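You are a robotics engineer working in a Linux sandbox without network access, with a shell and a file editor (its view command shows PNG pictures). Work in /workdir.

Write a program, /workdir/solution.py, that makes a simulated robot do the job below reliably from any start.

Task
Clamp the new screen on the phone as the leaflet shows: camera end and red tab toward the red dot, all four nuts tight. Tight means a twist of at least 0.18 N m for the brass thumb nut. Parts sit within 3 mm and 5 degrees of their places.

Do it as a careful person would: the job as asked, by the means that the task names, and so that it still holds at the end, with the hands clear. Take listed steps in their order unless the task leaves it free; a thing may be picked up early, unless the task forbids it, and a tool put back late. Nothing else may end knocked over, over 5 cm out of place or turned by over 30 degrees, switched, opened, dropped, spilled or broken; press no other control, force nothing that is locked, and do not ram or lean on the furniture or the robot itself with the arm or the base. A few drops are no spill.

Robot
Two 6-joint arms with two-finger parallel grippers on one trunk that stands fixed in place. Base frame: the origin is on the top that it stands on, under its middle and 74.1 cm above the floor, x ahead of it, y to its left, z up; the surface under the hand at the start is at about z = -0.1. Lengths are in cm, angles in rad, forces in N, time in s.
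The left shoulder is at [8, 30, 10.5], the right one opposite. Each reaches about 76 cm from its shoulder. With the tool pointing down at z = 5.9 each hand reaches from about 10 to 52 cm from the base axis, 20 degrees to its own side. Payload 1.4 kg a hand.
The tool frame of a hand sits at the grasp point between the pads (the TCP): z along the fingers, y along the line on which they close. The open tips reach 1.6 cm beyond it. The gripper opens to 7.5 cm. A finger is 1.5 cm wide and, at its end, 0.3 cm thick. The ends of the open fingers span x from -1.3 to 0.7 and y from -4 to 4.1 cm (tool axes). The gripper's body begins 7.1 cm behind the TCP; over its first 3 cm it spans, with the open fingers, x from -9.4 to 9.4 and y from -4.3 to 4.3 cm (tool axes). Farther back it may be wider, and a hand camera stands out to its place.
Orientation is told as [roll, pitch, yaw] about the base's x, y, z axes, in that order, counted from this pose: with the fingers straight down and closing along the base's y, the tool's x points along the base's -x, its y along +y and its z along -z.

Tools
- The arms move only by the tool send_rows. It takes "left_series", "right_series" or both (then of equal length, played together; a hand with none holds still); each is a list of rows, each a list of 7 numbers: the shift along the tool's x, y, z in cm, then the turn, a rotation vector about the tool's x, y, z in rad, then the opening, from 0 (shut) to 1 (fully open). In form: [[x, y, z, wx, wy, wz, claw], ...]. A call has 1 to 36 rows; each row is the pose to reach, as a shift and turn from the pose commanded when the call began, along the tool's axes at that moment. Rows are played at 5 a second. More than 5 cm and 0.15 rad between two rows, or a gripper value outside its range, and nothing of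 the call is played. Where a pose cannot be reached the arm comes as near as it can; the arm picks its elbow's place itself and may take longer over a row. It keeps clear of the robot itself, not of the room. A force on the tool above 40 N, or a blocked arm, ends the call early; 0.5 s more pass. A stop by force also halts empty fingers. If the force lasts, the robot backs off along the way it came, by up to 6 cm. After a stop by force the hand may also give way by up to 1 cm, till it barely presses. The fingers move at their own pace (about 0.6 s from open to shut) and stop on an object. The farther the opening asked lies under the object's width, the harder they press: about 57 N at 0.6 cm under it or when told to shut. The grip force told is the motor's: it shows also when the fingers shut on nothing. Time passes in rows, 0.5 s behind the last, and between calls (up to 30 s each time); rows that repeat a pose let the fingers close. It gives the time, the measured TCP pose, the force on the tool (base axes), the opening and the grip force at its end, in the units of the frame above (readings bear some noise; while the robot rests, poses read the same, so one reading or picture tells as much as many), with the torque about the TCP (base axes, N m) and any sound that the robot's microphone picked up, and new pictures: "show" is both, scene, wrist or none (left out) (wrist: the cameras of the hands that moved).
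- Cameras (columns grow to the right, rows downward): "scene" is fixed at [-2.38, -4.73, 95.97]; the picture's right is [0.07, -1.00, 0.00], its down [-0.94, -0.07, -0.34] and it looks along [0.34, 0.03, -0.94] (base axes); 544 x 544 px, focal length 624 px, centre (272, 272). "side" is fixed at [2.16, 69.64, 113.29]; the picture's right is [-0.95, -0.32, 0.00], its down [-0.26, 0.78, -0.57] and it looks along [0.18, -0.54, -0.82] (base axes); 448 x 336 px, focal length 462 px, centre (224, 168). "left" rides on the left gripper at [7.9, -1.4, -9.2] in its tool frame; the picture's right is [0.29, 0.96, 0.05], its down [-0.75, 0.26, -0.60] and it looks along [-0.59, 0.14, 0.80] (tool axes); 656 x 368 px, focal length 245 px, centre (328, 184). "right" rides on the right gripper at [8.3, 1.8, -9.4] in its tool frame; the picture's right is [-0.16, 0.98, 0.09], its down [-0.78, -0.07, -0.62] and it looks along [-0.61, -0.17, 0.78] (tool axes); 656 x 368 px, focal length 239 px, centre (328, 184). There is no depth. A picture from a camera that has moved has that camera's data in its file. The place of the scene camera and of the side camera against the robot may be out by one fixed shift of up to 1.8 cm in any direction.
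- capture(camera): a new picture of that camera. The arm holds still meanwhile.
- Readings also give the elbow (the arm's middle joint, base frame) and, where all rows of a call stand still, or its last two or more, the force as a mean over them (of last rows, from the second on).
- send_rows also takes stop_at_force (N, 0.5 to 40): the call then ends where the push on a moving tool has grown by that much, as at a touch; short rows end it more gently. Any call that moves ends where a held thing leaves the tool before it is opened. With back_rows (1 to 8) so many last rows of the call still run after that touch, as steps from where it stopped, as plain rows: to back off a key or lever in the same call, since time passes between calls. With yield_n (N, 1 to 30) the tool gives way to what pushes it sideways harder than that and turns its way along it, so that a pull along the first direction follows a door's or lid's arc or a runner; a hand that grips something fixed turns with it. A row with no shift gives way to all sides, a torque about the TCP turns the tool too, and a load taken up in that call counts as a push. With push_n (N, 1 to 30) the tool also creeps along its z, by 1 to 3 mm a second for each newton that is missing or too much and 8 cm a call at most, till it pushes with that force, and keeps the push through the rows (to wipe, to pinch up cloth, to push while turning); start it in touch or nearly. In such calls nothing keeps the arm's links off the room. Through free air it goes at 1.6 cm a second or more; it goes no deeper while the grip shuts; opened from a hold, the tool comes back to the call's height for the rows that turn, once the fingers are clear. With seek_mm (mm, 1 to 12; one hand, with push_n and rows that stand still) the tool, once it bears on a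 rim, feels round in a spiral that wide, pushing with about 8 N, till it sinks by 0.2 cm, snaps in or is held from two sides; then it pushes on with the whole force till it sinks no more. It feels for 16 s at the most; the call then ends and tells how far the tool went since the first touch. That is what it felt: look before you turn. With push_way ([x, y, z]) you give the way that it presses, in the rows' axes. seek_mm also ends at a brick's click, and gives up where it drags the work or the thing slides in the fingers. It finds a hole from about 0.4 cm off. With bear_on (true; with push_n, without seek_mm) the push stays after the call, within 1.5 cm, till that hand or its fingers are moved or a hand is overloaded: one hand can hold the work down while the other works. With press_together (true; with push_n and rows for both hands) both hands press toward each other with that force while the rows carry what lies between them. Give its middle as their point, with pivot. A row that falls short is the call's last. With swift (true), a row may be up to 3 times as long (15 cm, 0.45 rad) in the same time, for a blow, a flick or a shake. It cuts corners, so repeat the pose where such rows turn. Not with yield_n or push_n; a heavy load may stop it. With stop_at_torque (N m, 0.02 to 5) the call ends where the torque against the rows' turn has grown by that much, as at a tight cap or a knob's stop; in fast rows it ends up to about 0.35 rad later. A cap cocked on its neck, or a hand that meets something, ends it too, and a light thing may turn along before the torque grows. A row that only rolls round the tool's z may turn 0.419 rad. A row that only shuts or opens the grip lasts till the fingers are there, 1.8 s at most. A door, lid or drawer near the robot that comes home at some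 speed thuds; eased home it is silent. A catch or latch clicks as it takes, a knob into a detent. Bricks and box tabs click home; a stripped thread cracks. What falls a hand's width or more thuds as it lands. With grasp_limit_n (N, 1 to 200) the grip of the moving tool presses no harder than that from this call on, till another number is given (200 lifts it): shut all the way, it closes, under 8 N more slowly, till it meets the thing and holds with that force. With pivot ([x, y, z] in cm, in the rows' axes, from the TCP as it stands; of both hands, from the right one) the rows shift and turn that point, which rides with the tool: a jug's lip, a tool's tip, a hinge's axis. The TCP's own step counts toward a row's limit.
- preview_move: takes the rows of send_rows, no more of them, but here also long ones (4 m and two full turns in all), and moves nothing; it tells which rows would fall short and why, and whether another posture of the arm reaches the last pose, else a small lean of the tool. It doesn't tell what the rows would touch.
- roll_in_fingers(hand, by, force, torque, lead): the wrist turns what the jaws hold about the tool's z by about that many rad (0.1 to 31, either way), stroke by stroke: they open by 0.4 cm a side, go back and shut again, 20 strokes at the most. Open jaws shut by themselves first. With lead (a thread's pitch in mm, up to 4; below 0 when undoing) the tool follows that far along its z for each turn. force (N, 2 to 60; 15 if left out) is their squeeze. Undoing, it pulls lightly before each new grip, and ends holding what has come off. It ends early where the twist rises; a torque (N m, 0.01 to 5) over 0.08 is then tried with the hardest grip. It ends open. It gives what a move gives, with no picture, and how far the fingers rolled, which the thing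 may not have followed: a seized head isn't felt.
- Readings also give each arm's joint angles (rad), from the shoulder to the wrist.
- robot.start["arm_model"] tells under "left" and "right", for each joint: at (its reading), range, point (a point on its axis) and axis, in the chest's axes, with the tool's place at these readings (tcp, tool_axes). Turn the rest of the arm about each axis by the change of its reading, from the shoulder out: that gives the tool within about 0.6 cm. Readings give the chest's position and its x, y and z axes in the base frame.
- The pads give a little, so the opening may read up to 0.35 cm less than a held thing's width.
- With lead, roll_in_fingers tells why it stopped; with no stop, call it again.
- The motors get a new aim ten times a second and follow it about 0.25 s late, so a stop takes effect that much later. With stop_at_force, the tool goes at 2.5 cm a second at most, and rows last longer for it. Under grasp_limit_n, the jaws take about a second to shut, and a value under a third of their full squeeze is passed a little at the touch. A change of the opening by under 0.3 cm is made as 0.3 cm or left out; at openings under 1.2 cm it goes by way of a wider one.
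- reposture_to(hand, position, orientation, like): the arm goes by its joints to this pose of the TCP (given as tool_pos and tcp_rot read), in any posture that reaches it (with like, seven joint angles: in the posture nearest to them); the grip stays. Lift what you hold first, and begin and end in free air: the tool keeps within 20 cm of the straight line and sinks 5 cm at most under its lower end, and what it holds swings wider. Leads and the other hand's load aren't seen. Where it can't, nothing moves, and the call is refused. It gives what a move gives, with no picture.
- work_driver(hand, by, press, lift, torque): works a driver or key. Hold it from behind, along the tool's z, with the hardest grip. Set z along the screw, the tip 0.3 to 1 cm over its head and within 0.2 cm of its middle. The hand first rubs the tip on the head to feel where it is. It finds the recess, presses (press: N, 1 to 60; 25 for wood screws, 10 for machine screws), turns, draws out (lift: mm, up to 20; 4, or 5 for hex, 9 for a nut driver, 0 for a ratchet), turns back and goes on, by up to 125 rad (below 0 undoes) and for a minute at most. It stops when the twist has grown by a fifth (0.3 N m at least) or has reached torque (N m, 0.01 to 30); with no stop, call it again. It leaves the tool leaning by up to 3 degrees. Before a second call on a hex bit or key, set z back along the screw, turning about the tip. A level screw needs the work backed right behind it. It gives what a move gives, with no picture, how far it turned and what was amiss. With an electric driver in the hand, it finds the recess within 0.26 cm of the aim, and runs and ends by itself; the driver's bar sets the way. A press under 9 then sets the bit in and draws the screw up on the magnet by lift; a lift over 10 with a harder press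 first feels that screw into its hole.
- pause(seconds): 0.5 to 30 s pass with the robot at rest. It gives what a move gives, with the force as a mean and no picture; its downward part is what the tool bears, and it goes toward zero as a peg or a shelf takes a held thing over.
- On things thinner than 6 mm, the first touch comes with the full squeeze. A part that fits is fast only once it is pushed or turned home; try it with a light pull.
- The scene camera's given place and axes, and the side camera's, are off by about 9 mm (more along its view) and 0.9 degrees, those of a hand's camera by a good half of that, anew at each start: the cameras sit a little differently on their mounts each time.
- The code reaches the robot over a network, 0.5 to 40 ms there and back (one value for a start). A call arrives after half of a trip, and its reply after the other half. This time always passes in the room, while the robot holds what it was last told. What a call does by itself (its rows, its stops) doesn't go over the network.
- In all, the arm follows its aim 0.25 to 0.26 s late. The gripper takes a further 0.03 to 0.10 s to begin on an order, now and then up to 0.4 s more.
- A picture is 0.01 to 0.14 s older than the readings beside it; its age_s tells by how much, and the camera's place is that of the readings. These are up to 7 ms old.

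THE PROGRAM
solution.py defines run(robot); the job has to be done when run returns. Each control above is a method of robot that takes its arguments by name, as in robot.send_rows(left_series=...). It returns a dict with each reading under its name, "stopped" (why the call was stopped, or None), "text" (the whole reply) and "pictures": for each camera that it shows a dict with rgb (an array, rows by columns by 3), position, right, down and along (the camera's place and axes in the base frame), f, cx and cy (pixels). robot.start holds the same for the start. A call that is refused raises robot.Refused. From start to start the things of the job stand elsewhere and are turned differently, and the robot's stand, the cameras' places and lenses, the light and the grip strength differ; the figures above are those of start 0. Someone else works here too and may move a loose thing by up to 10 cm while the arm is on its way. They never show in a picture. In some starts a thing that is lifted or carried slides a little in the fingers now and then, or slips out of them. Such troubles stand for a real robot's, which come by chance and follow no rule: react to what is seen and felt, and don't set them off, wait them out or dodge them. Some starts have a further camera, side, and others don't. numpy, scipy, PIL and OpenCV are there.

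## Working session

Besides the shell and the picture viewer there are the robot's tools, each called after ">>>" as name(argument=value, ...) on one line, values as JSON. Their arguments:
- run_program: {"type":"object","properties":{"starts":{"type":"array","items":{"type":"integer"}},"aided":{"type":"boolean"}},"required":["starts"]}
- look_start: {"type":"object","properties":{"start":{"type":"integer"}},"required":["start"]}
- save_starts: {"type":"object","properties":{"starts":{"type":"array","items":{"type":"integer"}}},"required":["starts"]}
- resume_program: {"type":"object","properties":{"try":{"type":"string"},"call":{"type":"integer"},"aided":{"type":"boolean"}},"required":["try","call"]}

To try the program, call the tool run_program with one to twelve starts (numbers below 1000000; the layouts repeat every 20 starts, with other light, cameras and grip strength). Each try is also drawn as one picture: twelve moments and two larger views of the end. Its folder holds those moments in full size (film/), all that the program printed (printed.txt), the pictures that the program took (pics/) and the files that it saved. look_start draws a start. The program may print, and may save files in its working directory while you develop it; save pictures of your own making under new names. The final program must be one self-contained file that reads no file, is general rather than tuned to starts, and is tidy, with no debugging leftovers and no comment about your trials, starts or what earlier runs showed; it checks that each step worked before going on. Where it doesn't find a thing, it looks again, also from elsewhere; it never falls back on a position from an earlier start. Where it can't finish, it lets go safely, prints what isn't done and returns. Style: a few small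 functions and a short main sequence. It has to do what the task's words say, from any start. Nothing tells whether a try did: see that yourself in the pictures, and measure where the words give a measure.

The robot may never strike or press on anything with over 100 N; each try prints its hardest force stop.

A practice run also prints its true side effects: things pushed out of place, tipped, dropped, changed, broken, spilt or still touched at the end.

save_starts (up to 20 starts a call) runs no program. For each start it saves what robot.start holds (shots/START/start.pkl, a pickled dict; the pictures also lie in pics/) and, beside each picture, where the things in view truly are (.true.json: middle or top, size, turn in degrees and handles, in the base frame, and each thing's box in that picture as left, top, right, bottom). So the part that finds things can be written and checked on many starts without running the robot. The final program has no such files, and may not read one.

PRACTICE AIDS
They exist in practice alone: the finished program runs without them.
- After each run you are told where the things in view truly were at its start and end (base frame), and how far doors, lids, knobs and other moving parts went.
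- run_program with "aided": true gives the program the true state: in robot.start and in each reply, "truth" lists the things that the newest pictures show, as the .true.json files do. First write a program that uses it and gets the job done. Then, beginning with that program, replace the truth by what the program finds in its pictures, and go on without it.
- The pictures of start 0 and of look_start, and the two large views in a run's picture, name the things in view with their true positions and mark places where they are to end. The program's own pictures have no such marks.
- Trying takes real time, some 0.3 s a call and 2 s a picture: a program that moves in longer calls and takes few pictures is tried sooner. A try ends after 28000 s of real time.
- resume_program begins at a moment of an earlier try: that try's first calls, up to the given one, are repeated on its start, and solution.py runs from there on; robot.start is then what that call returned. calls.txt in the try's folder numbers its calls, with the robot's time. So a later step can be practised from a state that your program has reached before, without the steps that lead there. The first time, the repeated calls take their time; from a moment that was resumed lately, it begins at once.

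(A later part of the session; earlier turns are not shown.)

View /workdir/v/g.png

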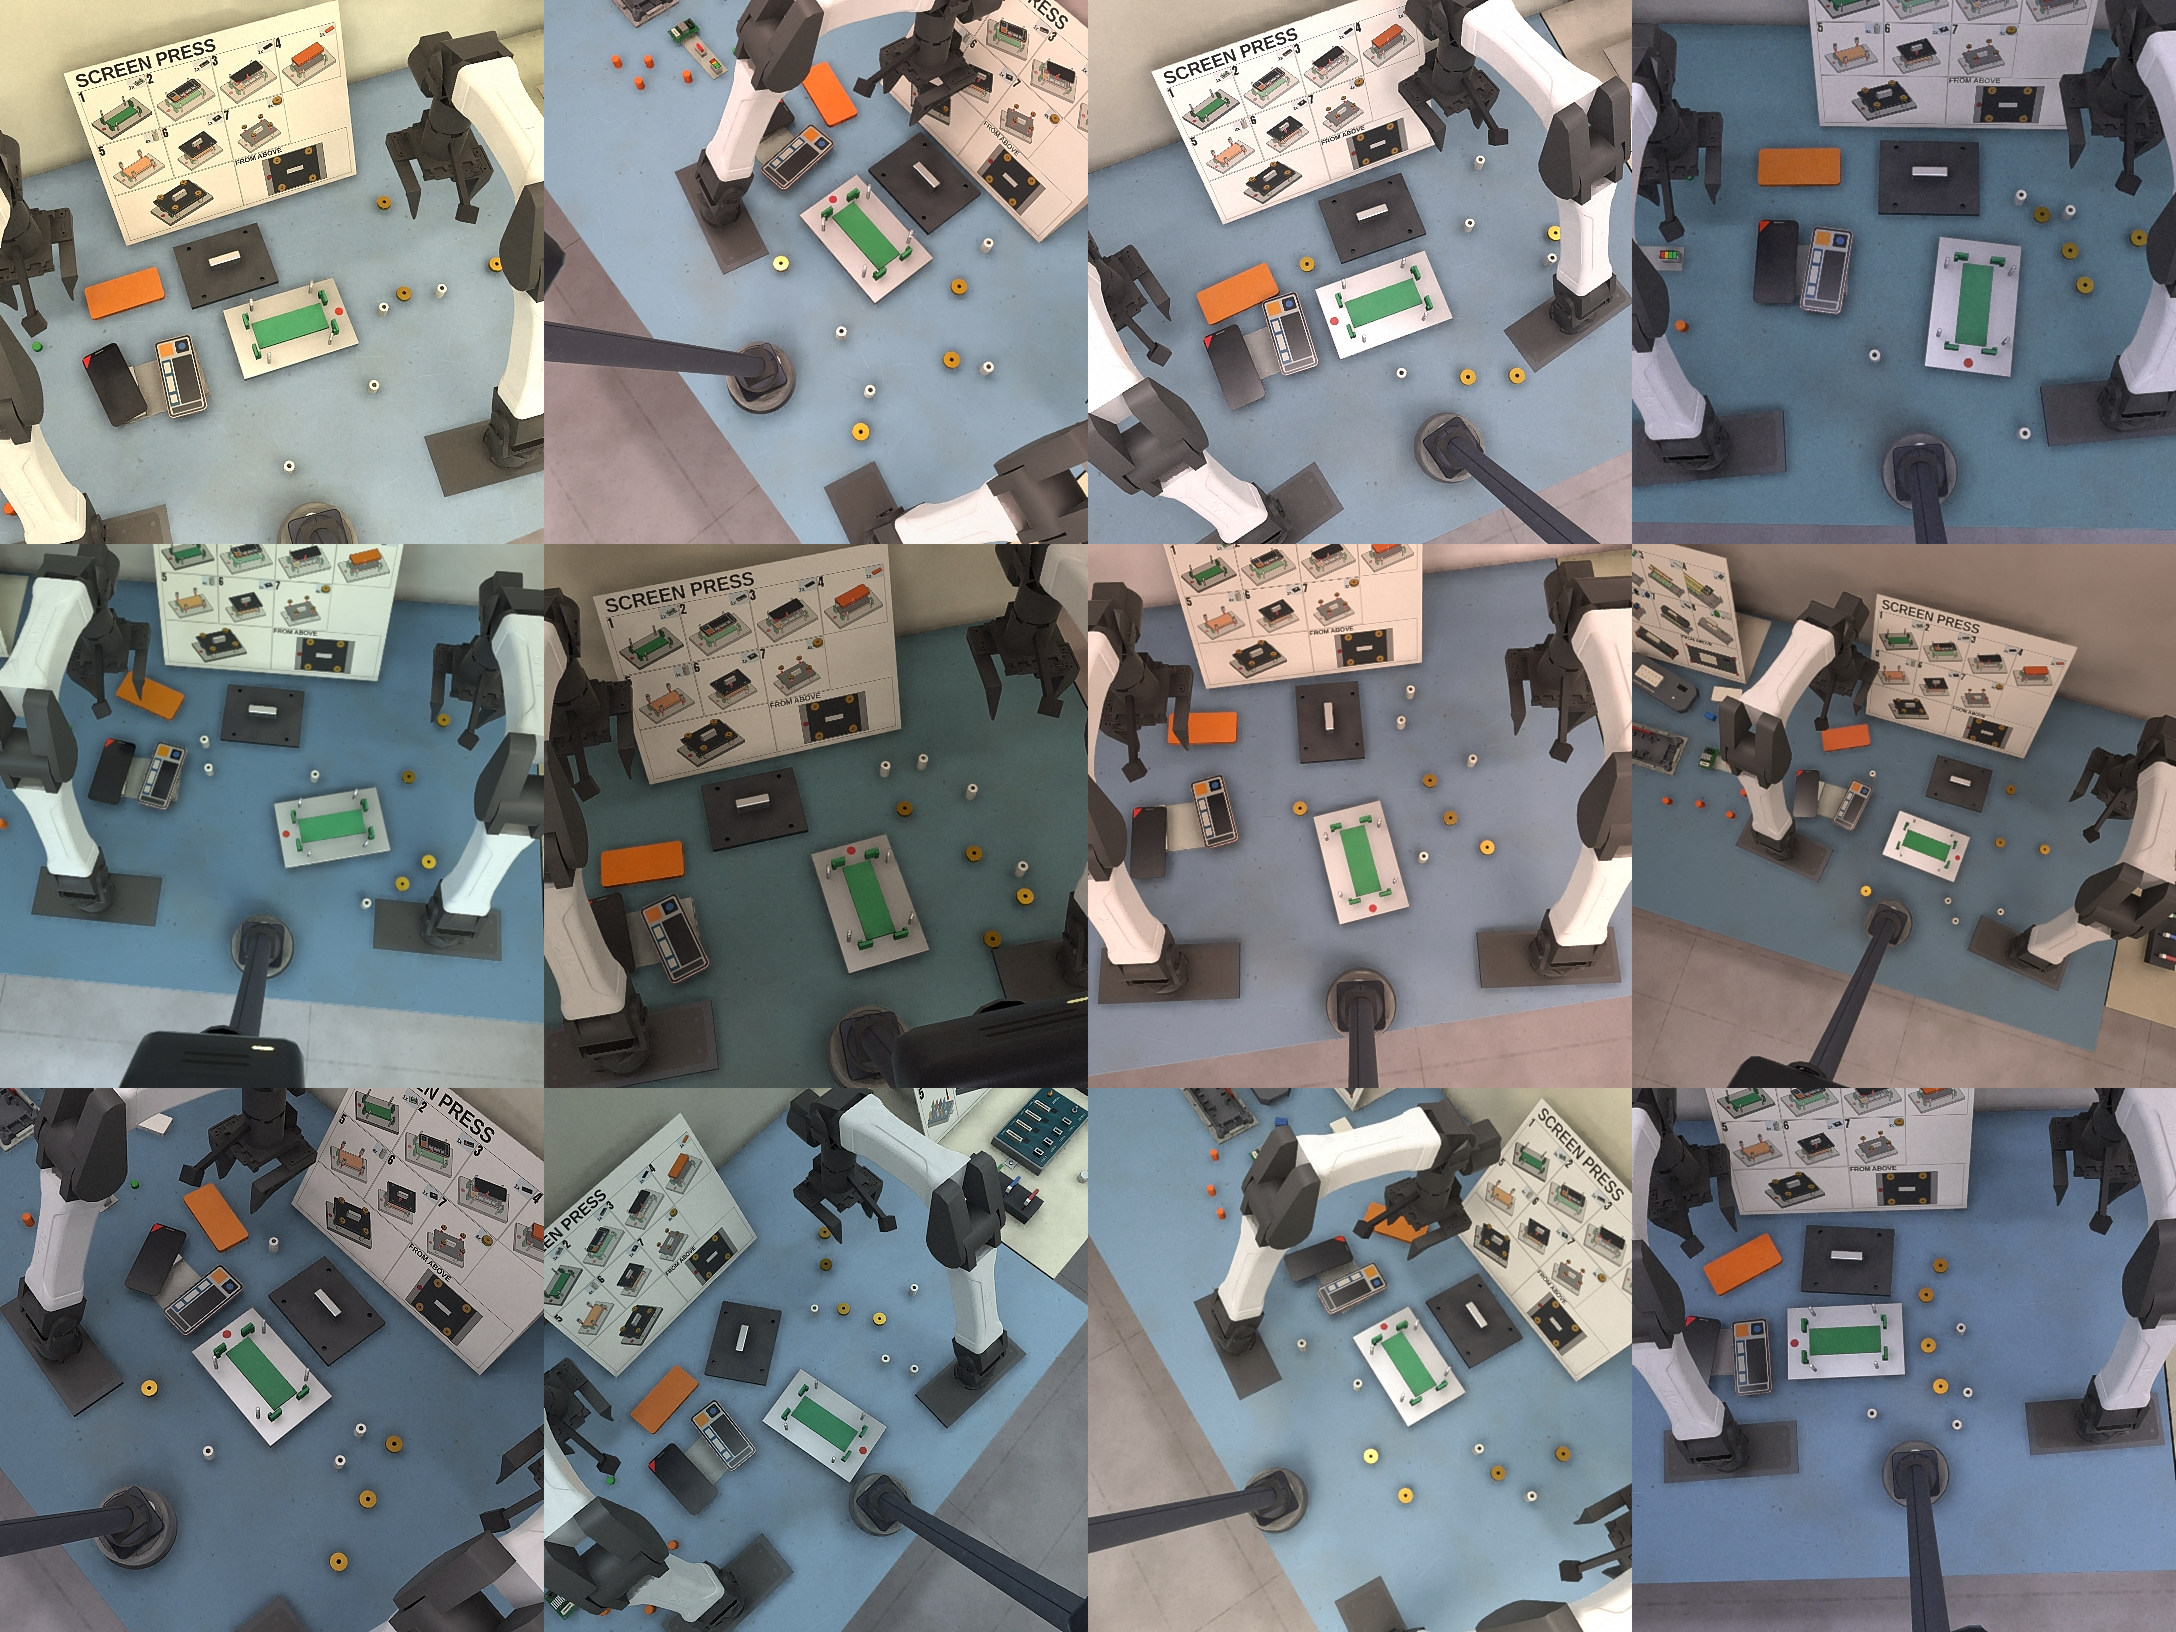

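```bash
cd /workdir; cat > solution.py <<'EOF'
import numpy as np, pickle, time
from scipy.spatial.transform import Rotation as Rot
D=np.diag([-1.,1,-1])
def pose(r,h):
    return np.array(r[h+'_tool_pos']), Rot.from_euler('xyz',r[h+'_tcp_rot']).as_matrix()@D
def run(robot):
    log=[]
    print([a for a in dir(robot) if not a.startswith('__')])
    cmd={h:pose(robot.start,h) for h in('left','right')}
    def go(h,p,yaw,claw=1,show='wrist',pitch=0,**k):
        p0,R0=cmd[h]; R=Rot.from_euler('yz',[pitch,yaw],degrees=True).as_matrix()@D
        d=R0.T@(np.array(p)-p0); w=Rot.from_matrix(R0.T@R).as_rotvec()
        n=int(max(1,np.linalg.norm(d)/3+1,np.linalg.norm(w)/.14+1))
        rows=[list(d*(i+1)/n)+list(w*(i+1)/n)+[claw] for i in range(n)]
        t=time.time()
        r=robot.send_rows(**{h+'_series':rows},show=show,**k)
        cmd[h]=(np.array(p,float),R)
        print(p,yaw,r['t'],r[h+'_tool_pos'],np.round(np.degrees(r[h+'_tcp_rot']),1),r[h+'_ft_force'],r['stopped'],round(time.time()-t,2))
        log.append((h,cmd[h],r)); return r
    r=go('left',[30,20,12],0)
    print(r['text']); print(r.keys()); print(r.get('truth'))
    print(robot.preview_move(left_series=[[0,0,0,0,0,3,1]]))
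    go('left',[25,5,14],-41)
    go('left',[25,5,9],-41)
    go('left',[25,5,9],-86)
    go('left',[25,5,9],-131)
    go('left',[25,5,9],-131,claw=.5)
    go('left',[25,5,9],-131,claw=0)
    go('left',[25,24,10],0)
    go('left',[24,28,6],0)
    go('left',[42,22,7],-59)
    go('left',[40,6,8],-30)
    go('left',[25,35,12],0,show='scene')
    go('right',[28,-14,8],30)
    go('right',[28,-14,4.5],30)
    go('right',[36.5,-11.2,4.5],30)
    go('right',[30,-15,12],30)
    r=go('right',[25,5,8],49,show='both')
    r=robot.capture(camera='right'); print(r['text'],r.keys())
    pickle.dump(log,open('log.pkl','wb'))
EOF
```

```text
(no output)
```

>>> run_program(starts=[0], aided=true)

```text
start 0: the program ran to its end; ended at 28 s after 19 calls; force stops 0; side effects: none; picture: runs/003_start0/film.png
truly, at the start (base frame, cm): press base middle [24.8, 5.1, 2.5], turned -131.0 degrees; screenless phone middle [24.7, 23.9, 1.7], turned -179.0 degrees; red-tabbed screen middle [22.8, 32.3, 1.5], turned -166.0 degrees; orange press pad middle [42.3, 21.8, 0.3], turned -59.0 degrees; press plate middle [43.1, 4.3, 1.3], turned -94.0 degrees; white stop sleeve middle [19.5, -18.3, 1.1], turned 99.0 degrees; white stop sleeve middle [36.3, -24.1, 1.1], turned 125.0 degrees; white stop sleeve middle [27.9, -14.1, 1.1], turned -25.0 degrees; white stop sleeve middle [49.7, -13.3, 1.1], turned 177.0 degrees; brass thumb nut middle [36.5, -11.2, 0.5], turned 141.0 degrees; brass thumb nut middle [44.7, -13.9, 0.5], turned 37.0 degrees; brass thumb nut middle [61.8, -15.3, 0.5], turned 41.0 degrees; brass thumb nut middle [44.7, -9.6, 0.5], turned 28.0 degrees; screen press leaflet middle [60.7, 11.3, 12.9], turned -77.0 degrees; lamp lens middle [35.3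, 64.7, 0.4], turned -79.0 degrees
truly, at the end (base frame, cm): press base middle [24.8, 5.1, 2.5], turned -131.0 degrees; screenless phone middle [24.7, 23.9, 1.7], turned -179.0 degrees; red-tabbed screen middle [22.8, 32.3, 1.5], turned -166.0 degrees; orange press pad middle [42.3, 21.8, 0.3], turned -59.0 degrees; press plate middle [43.1, 4.3, 1.3], turned -94.0 degrees; white stop sleeve middle [19.5, -18.3, 1.1], turned 99.0 degrees; white stop sleeve middle [36.3, -24.1, 1.1], turned 125.0 degrees; white stop sleeve middle [27.9, -14.1, 1.1], turned -25.0 degrees; white stop sleeve middle [49.7, -13.3, 1.1], turned 177.0 degrees; brass thumb nut middle [36.5, -11.2, 0.5], turned 141.0 degrees; brass thumb nut middle [44.7, -13.9, 0.5], turned 37.0 degrees; brass thumb nut middle [61.8, -15.3, 0.5], turned 41.0 degrees; brass thumb nut middle [44.7, -9.6, 0.5], turned 28.0 degrees; charge gauge middle [20.6, 48.8, 1.2], turned -78.0 degrees; torch block middle [24.4, 52.5, 0.6], turned -156.0 degrees; green button middle [29.6, 56.0, 0.3], turned -120.0 degrees
, 'tilt': 0, 'foot_top_z': [-0.1, 2.3]}, {'name': 'white stop sleeve', 'centre': [49.7, -13.3, 1.1], 'size': [1.4, 1.4, 2.4], 'yaw': 177.0, 'tilt': 0, 'foot_top_z': [-0.1, 2.3]}, {'name': 'brass thumb nut', 'centre': [36.5, -11.2, 0.5], 'size': [2.3, 2.3, 1.2], 'yaw': 141.0, 'tilt': 0, 'foot_top_z': [-0.1, 1.1]}, {'name': 'brass thumb nut', 'centre': [44.7, -13.9, 0.5], 'size': [2.3, 2.3, 1.2], 'yaw': 37.0, 'tilt': 0, 'foot_top_z': [-0.1, 1.1]}, {'name': 'brass thumb nut', 'centre': [61.8, -15.3, 0.5], 'size': [2.3, 2.3, 1.2], 'yaw': 41.0, 'tilt': 0, 'foot_top_z': [-0.1, 1.1]}, {'name': 'brass thumb nut', 'centre': [44.7, -9.6, 0.5], 'size': [2.3, 2.3, 1.2], 'yaw': 28.0, 'tilt': 0, 'foot_top_z': [-0.1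, 1.1]}, {'name': 'screen press leaflet', 'centre': [60.7, 11.3, 12.9], 'size': [41.2, 18.9, 26.0], 'yaw': -77.0, 'tilt': 0, 'foot_top_z': [-0.1, 25.9]}, {'name': 'green button', 'centre': [29.6, 56.0, 0.3], 'size': [1.4, 1.4, 1.0], 'yaw': -120.0, 'tilt': 0, 'foot_top_z': [-0.1, 0.8]}], 'pictures': {}}
[25, 5, 14] -41 3.3 [24.95, 4.74, 13.92] [ -1.   -1.1 -39.3] [-2.9, 4.0, -2.2] None 1.14
[25, 5, 9] -41 4.2 [24.6, 5.11, 9.94] [ -0.6   0.5 -40. ] [-0.2, 1.0, 1.5] None 0.7
[25, 5, 9] -86 5.9 [24.99, 5.01, 9.15] [ -0.8   0.  -82.8] [1.6, -2.0, 1.4] None 1.14
[25, 5, 9] -131 7.6 [24.86, 5.17, 8.68] [  -1.9    0.  -127.8] [3.7, -3.1, 1.6] None 1.16
[25, 5, 9] -131 8.5 [24.97, 5.01, 8.65] [-1.700e+00 -1.000e-01 -1.294e+02] [2.8, -4.0, 1.1] None 0.66
[25, 5, 9] -131 9.4 [24.98, 5.01, 8.65] [-1.700e+00 -1.000e-01 -1.297e+02] [3.0, -3.9, 0.2] None 0.63
[25, 24, 10] 0 13.3 [25.58, 23.86, 9.99] [-0.3 -0.6 -2.3] [2.6, -1.7, 1.2] None 2.1
[24, 28, 6] 0 14.3 [23.3, 27.45, 6.02] [0.3 2.2 1.3] [2.3, -1.7, 0.3] None 0.72
[42, 22, 7] -59 16.4 [42.08, 22.1, 7.28] [  1.   -1.4 -55.8] [-4.7, 2.1, -1.1] None 1.28
[40, 6, 8] -30 18.1 [40.51, 6.02, 8.48] [ -0.5  -1.9 -32.4] [-5.8, 4.0, -2.3] None 1.13
[25, 35, 12] 0 20.8 [25.56, 34.78, 11.9] [ 0.5 -0.8  1.4] [3.2, 0.0, 1.6] None 1.62
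[28, -14, 8] 30 22.7 [27.85, -13.97, 7.59] [ 0.9  1.8 30.7] [4.1, 2.2, 0.8] None 1.22
[28, -14, 4.5] 30 23.6 [27.92, -13.87, 5.22] [ 0.7  0.2 30.5] [1.1, 0.6, 1.7] None 0.69
[36.5, -11.2, 4.5] 30 24.7 [36.61, -10.45, 4.35] [ 0.7 -2.1 29.2] [-4.0, -1.9, -1.5] None 0.78
[30, -15, 12] 30 26.1 [30.68, -14.12, 11.8] [ 0.7 -1.1 29.5] [3.0, 2.5, 2.6] None 0.91
[25, 5, 8] 49 28.2 [25.08, 5.32, 8.34] [ 0.9 -1.3 49.6] [-2.8, -6.1, -3.2] None 1.72
taken dict_keys(['stopped', 'text', 'taken', 'truth', 'pictures'])
```

>>> save_starts(starts=[20,21,22,23,24,25,26,27,28,29,30,31,32,33,34,35,36,37,38,39])

```text
shots/20: start.pkl, pics/000_scene.true.json, pics/000_right.true.json, pics/000_left.true.json, pics/000_side.true.json
shots/21: start.pkl, pics/000_scene.true.json, pics/000_right.true.json, pics/000_left.true.json, pics/000_side.true.json
shots/22: start.pkl, pics/000_scene.true.json, pics/000_right.true.json, pics/000_left.true.json, pics/000_side.true.json
shots/23: start.pkl, pics/000_scene.true.json, pics/000_right.true.json, pics/000_left.true.json, pics/000_side.true.json
shots/24: start.pkl, pics/000_scene.true.json, pics/000_right.true.json, pics/000_left.true.json, pics/000_side.true.json
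shots/25: start.pkl, pics/000_scene.true.json, pics/000_right.true.json, pics/000_left.true.json, pics/000_side.true.json
shots/26: start.pkl, pics/000_scene.true.json, pics/000_right.true.json, pics/000_left.true.json, pics/000_side.true.json
shots/27: start.pkl, pics/000_scene.true.json, pics/000_right.true.json, pics/000_left.true.json, pics/000_side.true.json
shots/28: start.pkl, pics/000_scene.true.json, pics/000_right.true.json, pics/000_left.true.json, pics/000_side.true.json
shots/29: start.pkl, pics/000_scene.true.json, pics/000_right.true.json, pics/000_left.true.json, pics/000_side.true.json
shots/30: start.pkl, pics/000_scene.true.json, pics/000_right.true.json, pics/000_left.true.json, pics/000_side.true.json
shots/31: start.pkl, pics/000_scene.true.json, pics/000_right.true.json, pics/000_left.true.json, pics/000_side.true.json
shots/32: start.pkl, pics/000_scene.true.json, pics/000_right.true.json, pics/000_left.true.json, pics/000_side.true.json
shots/33: start.pkl, pics/000_scene.true.json, pics/000_right.true.json, pics/000_left.true.json, pics/000_side.true.json
shots/34: start.pkl, pics/000_scene.true.json, pics/000_right.true.json, pics/000_left.true.json, pics/000_side.true.json
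shots/35: start.pkl, pics/000_scene.true.json, pics/000_right.true.json, pics/000_left.true.json, pics/000_side.true.json
shots/36: start.pkl, pics/000_scene.true.json, pics/000_right.true.json, pics/000_left.true.json, pics/000_side.true.json
shots/37: start.pkl, pics/000_scene.true.json, pics/000_right.true.json, pics/000_left.true.json, pics/000_side.true.json
shots/38: start.pkl, pics/000_scene.true.json, pics/000_right.true.json, pics/000_left.true.json, pics/000_side.true.json
shots/39: start.pkl, pics/000_scene.true.json, pics/000_right.true.json, pics/000_left.true.json, pics/000_side.true.json
```

```bash
cd /workdir; ls runs/003_start0 runs/003_start0/pics; cut -c1-700 runs/003_start0/printed.txt | head -30; head -5 runs/003_start0/calls.txt | cut -c1-300; python3 -c "
import json,pickle
for s in (20,21,26,30):
    d=pickle.load(open(f'shots/{s}/start.pkl','rb'))
    T=json.load(open(f'shots/{s}/pics/000_scene.true.json'))['things']
    p=d['pictures']
    print('==',s,p['scene']['position'],p['scene']['f'],p['scene']['rgb'].shape,list(p),p['left']['f'],p['right']['f'])
    sl=[];nu=[]
    for t in T:
        if 'sleeve' in t['name']: sl.append(t['centre'][:2]); ss=t['size'];tl=t['tilt']
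        elif 'thumb' in t['name']: nu.append(t['centre'][:2]); ns=t['size']
        elif t['size'][0]>9: print('  ',t['name'][-12:],t['centre'],t['size'],t['yaw'],t['tilt'] or '',t['foot_top_z'] if 'base' in t['name'] or 'phone' in t['name'] else '')
    print('   S',sl,ss);print('   N',nu,ns)
"
```

```text
runs/003_start0:
calls.txt
film
film.png
log.pkl
pics
printed.txt
solution.py

runs/003_start0/pics:
000_left.json
000_left.png
000_right.json
000_right.png
000_scene.json
000_scene.png
000_side.json
000_side.png
001_left.json
001_left.png
003_left.json
003_left.png
004_left.json
004_left.png
005_left.json
005_left.png
007_left.json
007_left.png
008_left.json
008_left.png
009_left.json
009_left.png
010_left.json
010_left.png
012_left.json
012_left.png
013_left.json
013_left.png
014_left.json
014_left.png
015_scene.json
015_scene.png
016_right.json
016_right.png
017_right.json
017_right.png
018_right.json
018_right.png
019_right.json
019_right.png
021_right.json
021_right.png
021_scene.json
021_scene.png
022_right.json
022_right.png
['Refused', '_answer', '_n', 'start']
[30, 20, 12] 0 1.5 [30.18, 20.25, 11.97] [-0.8  1.5 -1.3] [3.5, -0.5, 1.9] None 1.08
t: 1.5
left_tool_pos: [30.18, 20.25, 11.97]
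left_tcp_rot: [-0.014, 0.026, -0.023]
left_ft_force: [3.5, -0.5, 1.9]
left_torque: [-0.04, 0.0, -0.08]
left_gripper_width: 7.51
left_grasp_force: 0.1
left_joint angles: [0.321, 0.134, 0.0, 1.709, 1.321, 1.55, 0.297]
left_elbow: [11.19, 28.3, 36.7]
right_tool_pos: [39.86, -29.21, 12.05]
right_tcp_rot: [0.016, 0.021, -0.007]
right_ft_force: [-0.5, -0.2, -0.4]
right_torque: [0.02, 0.0, 0.01]
right_gripper_width: 7.51
right_grasp_force: 0.1
right_joint angles: [0.014, 0.454, 0.0, 1.286, 1.421, 1.555, 0.021]
right_elbow: [19.63, -29.81, 34.22]
left joints allow a turn about the tool's z of: [2.443, -1.745]
chest position: [0.01, -0.02, 10.5]
chest axes: [[1.0, 0.0, 0.0], [0.0, 1.0, 0.0], [0.0, 0.0, 1.0]]
dict_keys(['stopped', 'text', 't', 'left_tool_pos', 'left_tcp_rot', 'left_ft_force', 'left_torque', 'left_gripper_width', 'left_grasp_force', 'left_joint angles', 'left_elbow', 'right_tool_pos', 'right_tcp_rot', 'right_ft_force', 'right_torque', 'right_gripper_width', 'right_grasp_force', 'right_joint angles', 'right_elbow', "left joints allow a turn about the tool's z of", 'chest position', 'chest axes', 'truth', 'pictures'])
[{'name': 'press base', 'centre': [24.8, 5.1, 2.5], 'size': [17.6, 11.1, 5.3], 'yaw': -131.0, 'tilt': 0, 'foot_top_z': [-0.1, 5.2]}, {'name': 'screenless phone', 'centre': [24.7, 23.9, 1.7], 'size': [11.5, 5.5, 0.6], 'yaw': -179.0, 'tilt': 0, 'foot_top_z': [1.4, 2.0]}, {'name': 'red-tabbed screen', 'centre': [22.8, 32.3, 1.5], 'size': [11.5, 5.5, 0.2], 'yaw': -166.0, 'tilt': 0, 'foot_top_z': [1.4, 1.6]}, {'name': 'orange press pad', 'centre': [42.3, 21.8, 0.3], 'size': [11.4, 5.4, 0.9], 'yaw': -59.0, 'tilt': 0, 'foot_top_z': [-0.1, 0.8]}, {'name': 'press plate', 'centre': [43.1, 4.3, 1.3], 'size': [13.9, 10.8, 3.0], 'yaw': -94.0, 'tilt': 0, 'foot_top_z':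 [-0.1, 2.8]}, {'name': 'white stop sl
{'stopped': None, 'text': 'left hand would fall short: row 1 (row 1: joint 6 at its end (1 is at the shoulder); short by 0.2 cm and 0.384 rad; no clear posture reaches the last pose from here)', 'left hand would fall short': 'row 1 (row 1: joint 6 at its end (1 is at the shoulder); short by 0.2 cm and 0.384 rad; no clear posture reaches the last pose from here)', 'truth': [{'name': 'press base', 'centre': [24.8, 5.1, 2.5], 'size': [17.6, 11.1, 5.3], 'yaw': -131.0, 'tilt': 0, 'foot_top_z': [-0.1, 5.2]}, {'name': 'screenless phone', 'centre': [24.7, 23.9, 1.7], 'size': [11.5, 5.5, 0.6], 'yaw': -179.0, 'tilt': 0, 'foot_top_z': [1.4, 2.0]}, {'name': 'red-tabbed screen', 'centre': [22.8, 32.3, 1.
[25, 5, 14] -41 3.3 [24.95, 4.74, 13.92] [ -1.   -1.1 -39.3] [-2.9, 4.0, -2.2] None 1.14
[25, 5, 9] -41 4.2 [24.6, 5.11, 9.94] [ -0.6   0.5 -40. ] [-0.2, 1.0, 1.5] None 0.7
[25, 5, 9] -86 5.9 [24.99, 5.01, 9.15] [ -0.8   0.  -82.8] [1.6, -2.0, 1.4] None 1.14
[25, 5, 9] -131 7.6 [24.86, 5.17, 8.68] [  -1.9    0.  -127.8] [3.7, -3.1, 1.6] None 1.16
[25, 5, 9] -131 8.5 [24.97, 5.01, 8.65] [-1.700e+00 -1.000e-01 -1.294e+02] [2.8, -4.0, 1.1] None 0.66
1 1.5 s send_rows
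2 1.6 s preview_move
3 3.3 s send_rows
4 4.2 s send_rows
5 5.9 s send_rows
== 20 [ 2.    0.15 97.95] 603.3 (544, 544, 3) ['scene', 'right', 'left', 'side'] 252.1 266.0
   press base [24.8, 5.1, 2.5] [17.6, 11.1, 5.3] -131.0  [-0.1, 5.2]
   enless phone [24.7, 23.9, 1.7] [11.5, 5.5, 0.6] -179.0  [1.4, 2.0]
   abbed screen [22.8, 32.3, 1.5] [11.5, 5.5, 0.2] -166.0  
   ge press pad [42.3, 21.8, 0.3] [11.4, 5.4, 0.9] -59.0  
   press plate [43.1, 4.3, 1.3] [13.9, 10.8, 3.0] -94.0  
   ress leaflet [60.7, 11.3, 12.9] [41.2, 18.9, 26.0] -77.0  
   S [[19.5, -18.3], [36.3, -24.1], [27.9, -14.1], [49.7, -13.3]] [1.4, 1.4, 2.4]
   N [[36.5, -11.2], [44.7, -13.9], [61.8, -15.3], [44.7, -9.6]] [2.3, 2.3, 1.2]
== 21 [-6.17 -7.33 99.65] 494.6 (544, 544, 3) ['scene', 'right', 'left', 'side'] 284.8 238.9
   press base [31.4, 12.2, 2.4] [19.6, 12.4, 5.9] -77.0  [-0.6, 5.4]
   enless phone [27.2, 28.8, 1.3] [12.8, 6.1, 0.7] -167.0  [0.9, 1.7]
   abbed screen [22.9, 37.0, 1.1] [12.8, 6.1, 0.3] 167.0  
   ge press pad [43.4, 33.6, -0.1] [12.7, 6.0, 1.0] -95.0  
   press plate [45.6, 16.2, 1.1] [15.4, 11.9, 3.3] 103.0  
   ress leaflet [62.7, 17.6, 12.1] [40.0, 18.3, 25.3] -79.0  
   S [[24.4, -7.0], [14.6, -1.1], [30.9, -11.8], [21.2, 0.8]] [1.5, 1.5, 2.7]
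   N [[13.3, -22.8], [15.3, 8.8], [26.6, -19.6], [41.3, -6.4]] [2.6, 2.6, 1.3]
== 26 [ 6.06  3.32 97.99] 572.9 (544, 544, 3) ['scene', 'right', 'left', 'side'] 241.4 248.4
   press base [28.2, 2.4, 2.4] [20.3, 12.8, 6.1] -107.0  [-0.6, 5.5]
   enless phone [51.3, 25.6, -0.3] [13.2, 6.3, 0.7] -101.0  [-0.6, 0.1]
   abbed screen [33.4, 30.3, 1.0] [13.2, 6.3, 0.3] 171.0  
   ge press pad [32.2, 21.3, 1.4] [13.1, 6.2, 1.1] 179.0  
   press plate [44.2, 2.1, 1.1] [16.0, 12.4, 3.4] -103.0  
   S [[10.3, -13.0], [55.3, -25.1], [23.9, -18.7], [26.0, -11.7]] [1.6, 1.6, 2.8]
   N [[21.1, -16.1], [11.9, 8.1], [15.2, -0.6], [27.5, -23.1]] [2.7, 2.7, 1.4]
== 30 [  6.67  17.05 100.87] 689.7 (544, 544, 3) ['scene', 'right', 'left', 'side'] 292.3 277.7
   press base [25.0, -4.6, 3.0] [20.1, 12.7, 6.1] -104.0  [0.0, 6.1]
   enless phone [29.4, 11.2, 1.8] [13.1, 6.2, 0.7] 164.0  [1.5, 2.2]
   abbed screen [29.9, 21.7, 1.6] [13.1, 6.2, 0.3] 171.0  
   ge press pad [40.4, 14.9, 0.5] [13.0, 6.1, 1.1] -98.0  
   press plate [39.2, -11.8, 1.7] [15.9, 12.3, 3.4] -104.0  
   S [[15.4, -32.7], [36.9, -33.6], [28.2, -24.9], [13.7, -0.3]] [1.6, 1.6, 2.7]
   N [[2.9, -15.9], [7.2, -9.1], [18.7, -36.6], [38.1, 2.4]] [2.6, 2.6, 1.4]
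```

```bash
cd /workdir; cat > mont.py <<'EOF'
#!/usr/bin/env python3
"""mont.py out cols scale files...  (file may be path:x0,y0,x1,y1)"""
import sys,cv2,numpy as np,os
def mont(ims,cols,out,scale=1,names=None):
    ims=[cv2.resize(i,None,fx=scale,fy=scale,interpolation=cv2.INTER_CUBIC if scale>1 else cv2.INTER_AREA) if scale!=1 else i.copy() for i in ims]
    h=max(i.shape[0] for i in ims);w=max(i.shape[1] for i in ims)
    rows=(len(ims)+cols-1)//cols
    M=np.zeros((rows*h,cols*w,3),np.uint8)
    for k,i in enumerate(ims):
        if names: cv2.putText(i,names[k],(3,12),0,.42,(0,0,0),3);cv2.putText(i,names[k],(3,12),0,.42,(0,255,255),1)
        M[k//cols*h:k//cols*h+i.shape[0],k%cols*w:k%cols*w+i.shape[1]]=i
    cv2.imwrite(out,M)
if __name__=='__main__':
    ims=[];names=[]
    for f in sys.argv[4:]:
        f,_,c=f.partition(':'); i=cv2.imread(f)
        if c: x0,y0,x1,y1=map(int,c.split(',')); i=i[y0:y1,x0:x1]
        ims.append(i);names.append(os.path.basename(f)[:-4])
    mont(ims,int(sys.argv[2]),sys.argv[1],float(sys.argv[3]),names)
EOF
chmod +x mont.py; P=runs/003_start0/pics; ./mont.py v/a.png 2 1.5 $P/{004,005,007,009,012,014}_left.png
```

```text
(no output)
```

View /workdir/v/a.png

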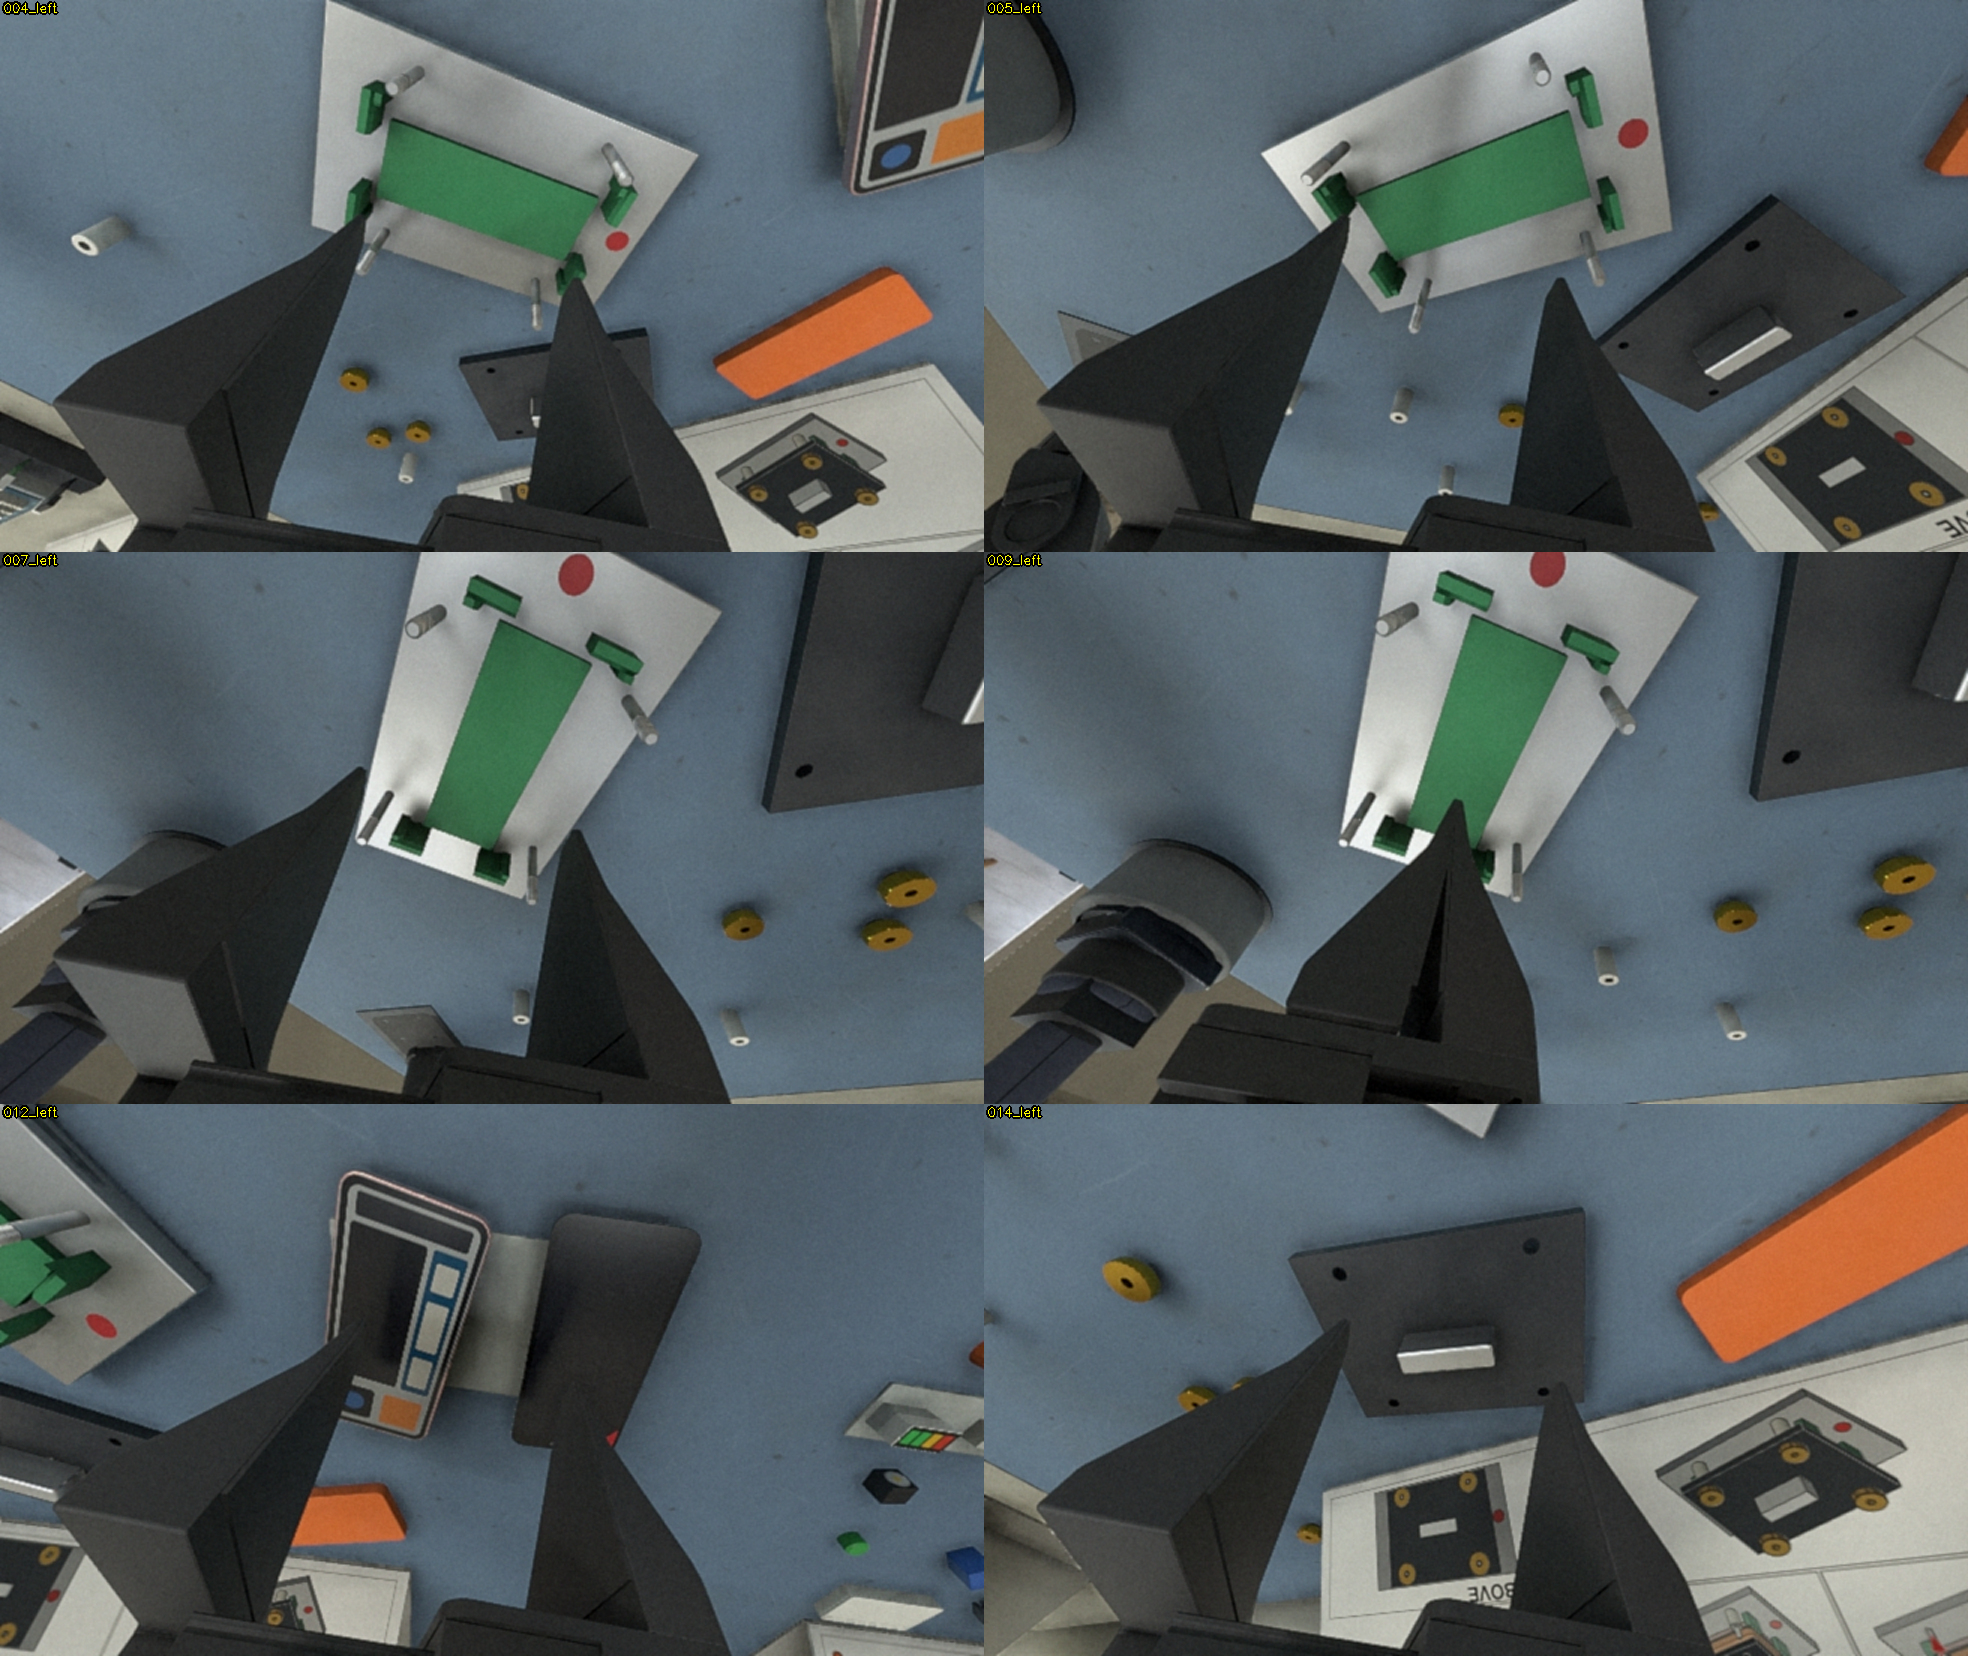

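```bash
cd /workdir; P=runs/003_start0/pics; ./mont.py v/a.png 2 3.2 $P/004_left.png:190,0,480,240 $P/021_right.png:200,0,490,240 $P/017_right.png:200,60,490,300 $P/018_right.png:200,60,490,300; ls runs/003_start0/film; python3 -c "
from PIL import Image;import glob
print([Image.open(f).size for f in sorted(glob.glob('runs/003_start0/film/*'))],Image.open('runs/003_start0/film.png').size)"
```

```text
00_0s.png
01_6s.png
02_6s.png
03_13s.png
04_13s.png
05_21s.png
06_21s.png
07_26s.png
08_26s.png
09_28s.png
10_28s.png
11_28s.png
[(640, 400), (640, 400), (640, 400), (640, 400), (640, 400), (640, 400), (640, 400), (640, 400), (640, 400), (640, 400), (640, 400), (640, 400)] (1280, 1000)
```

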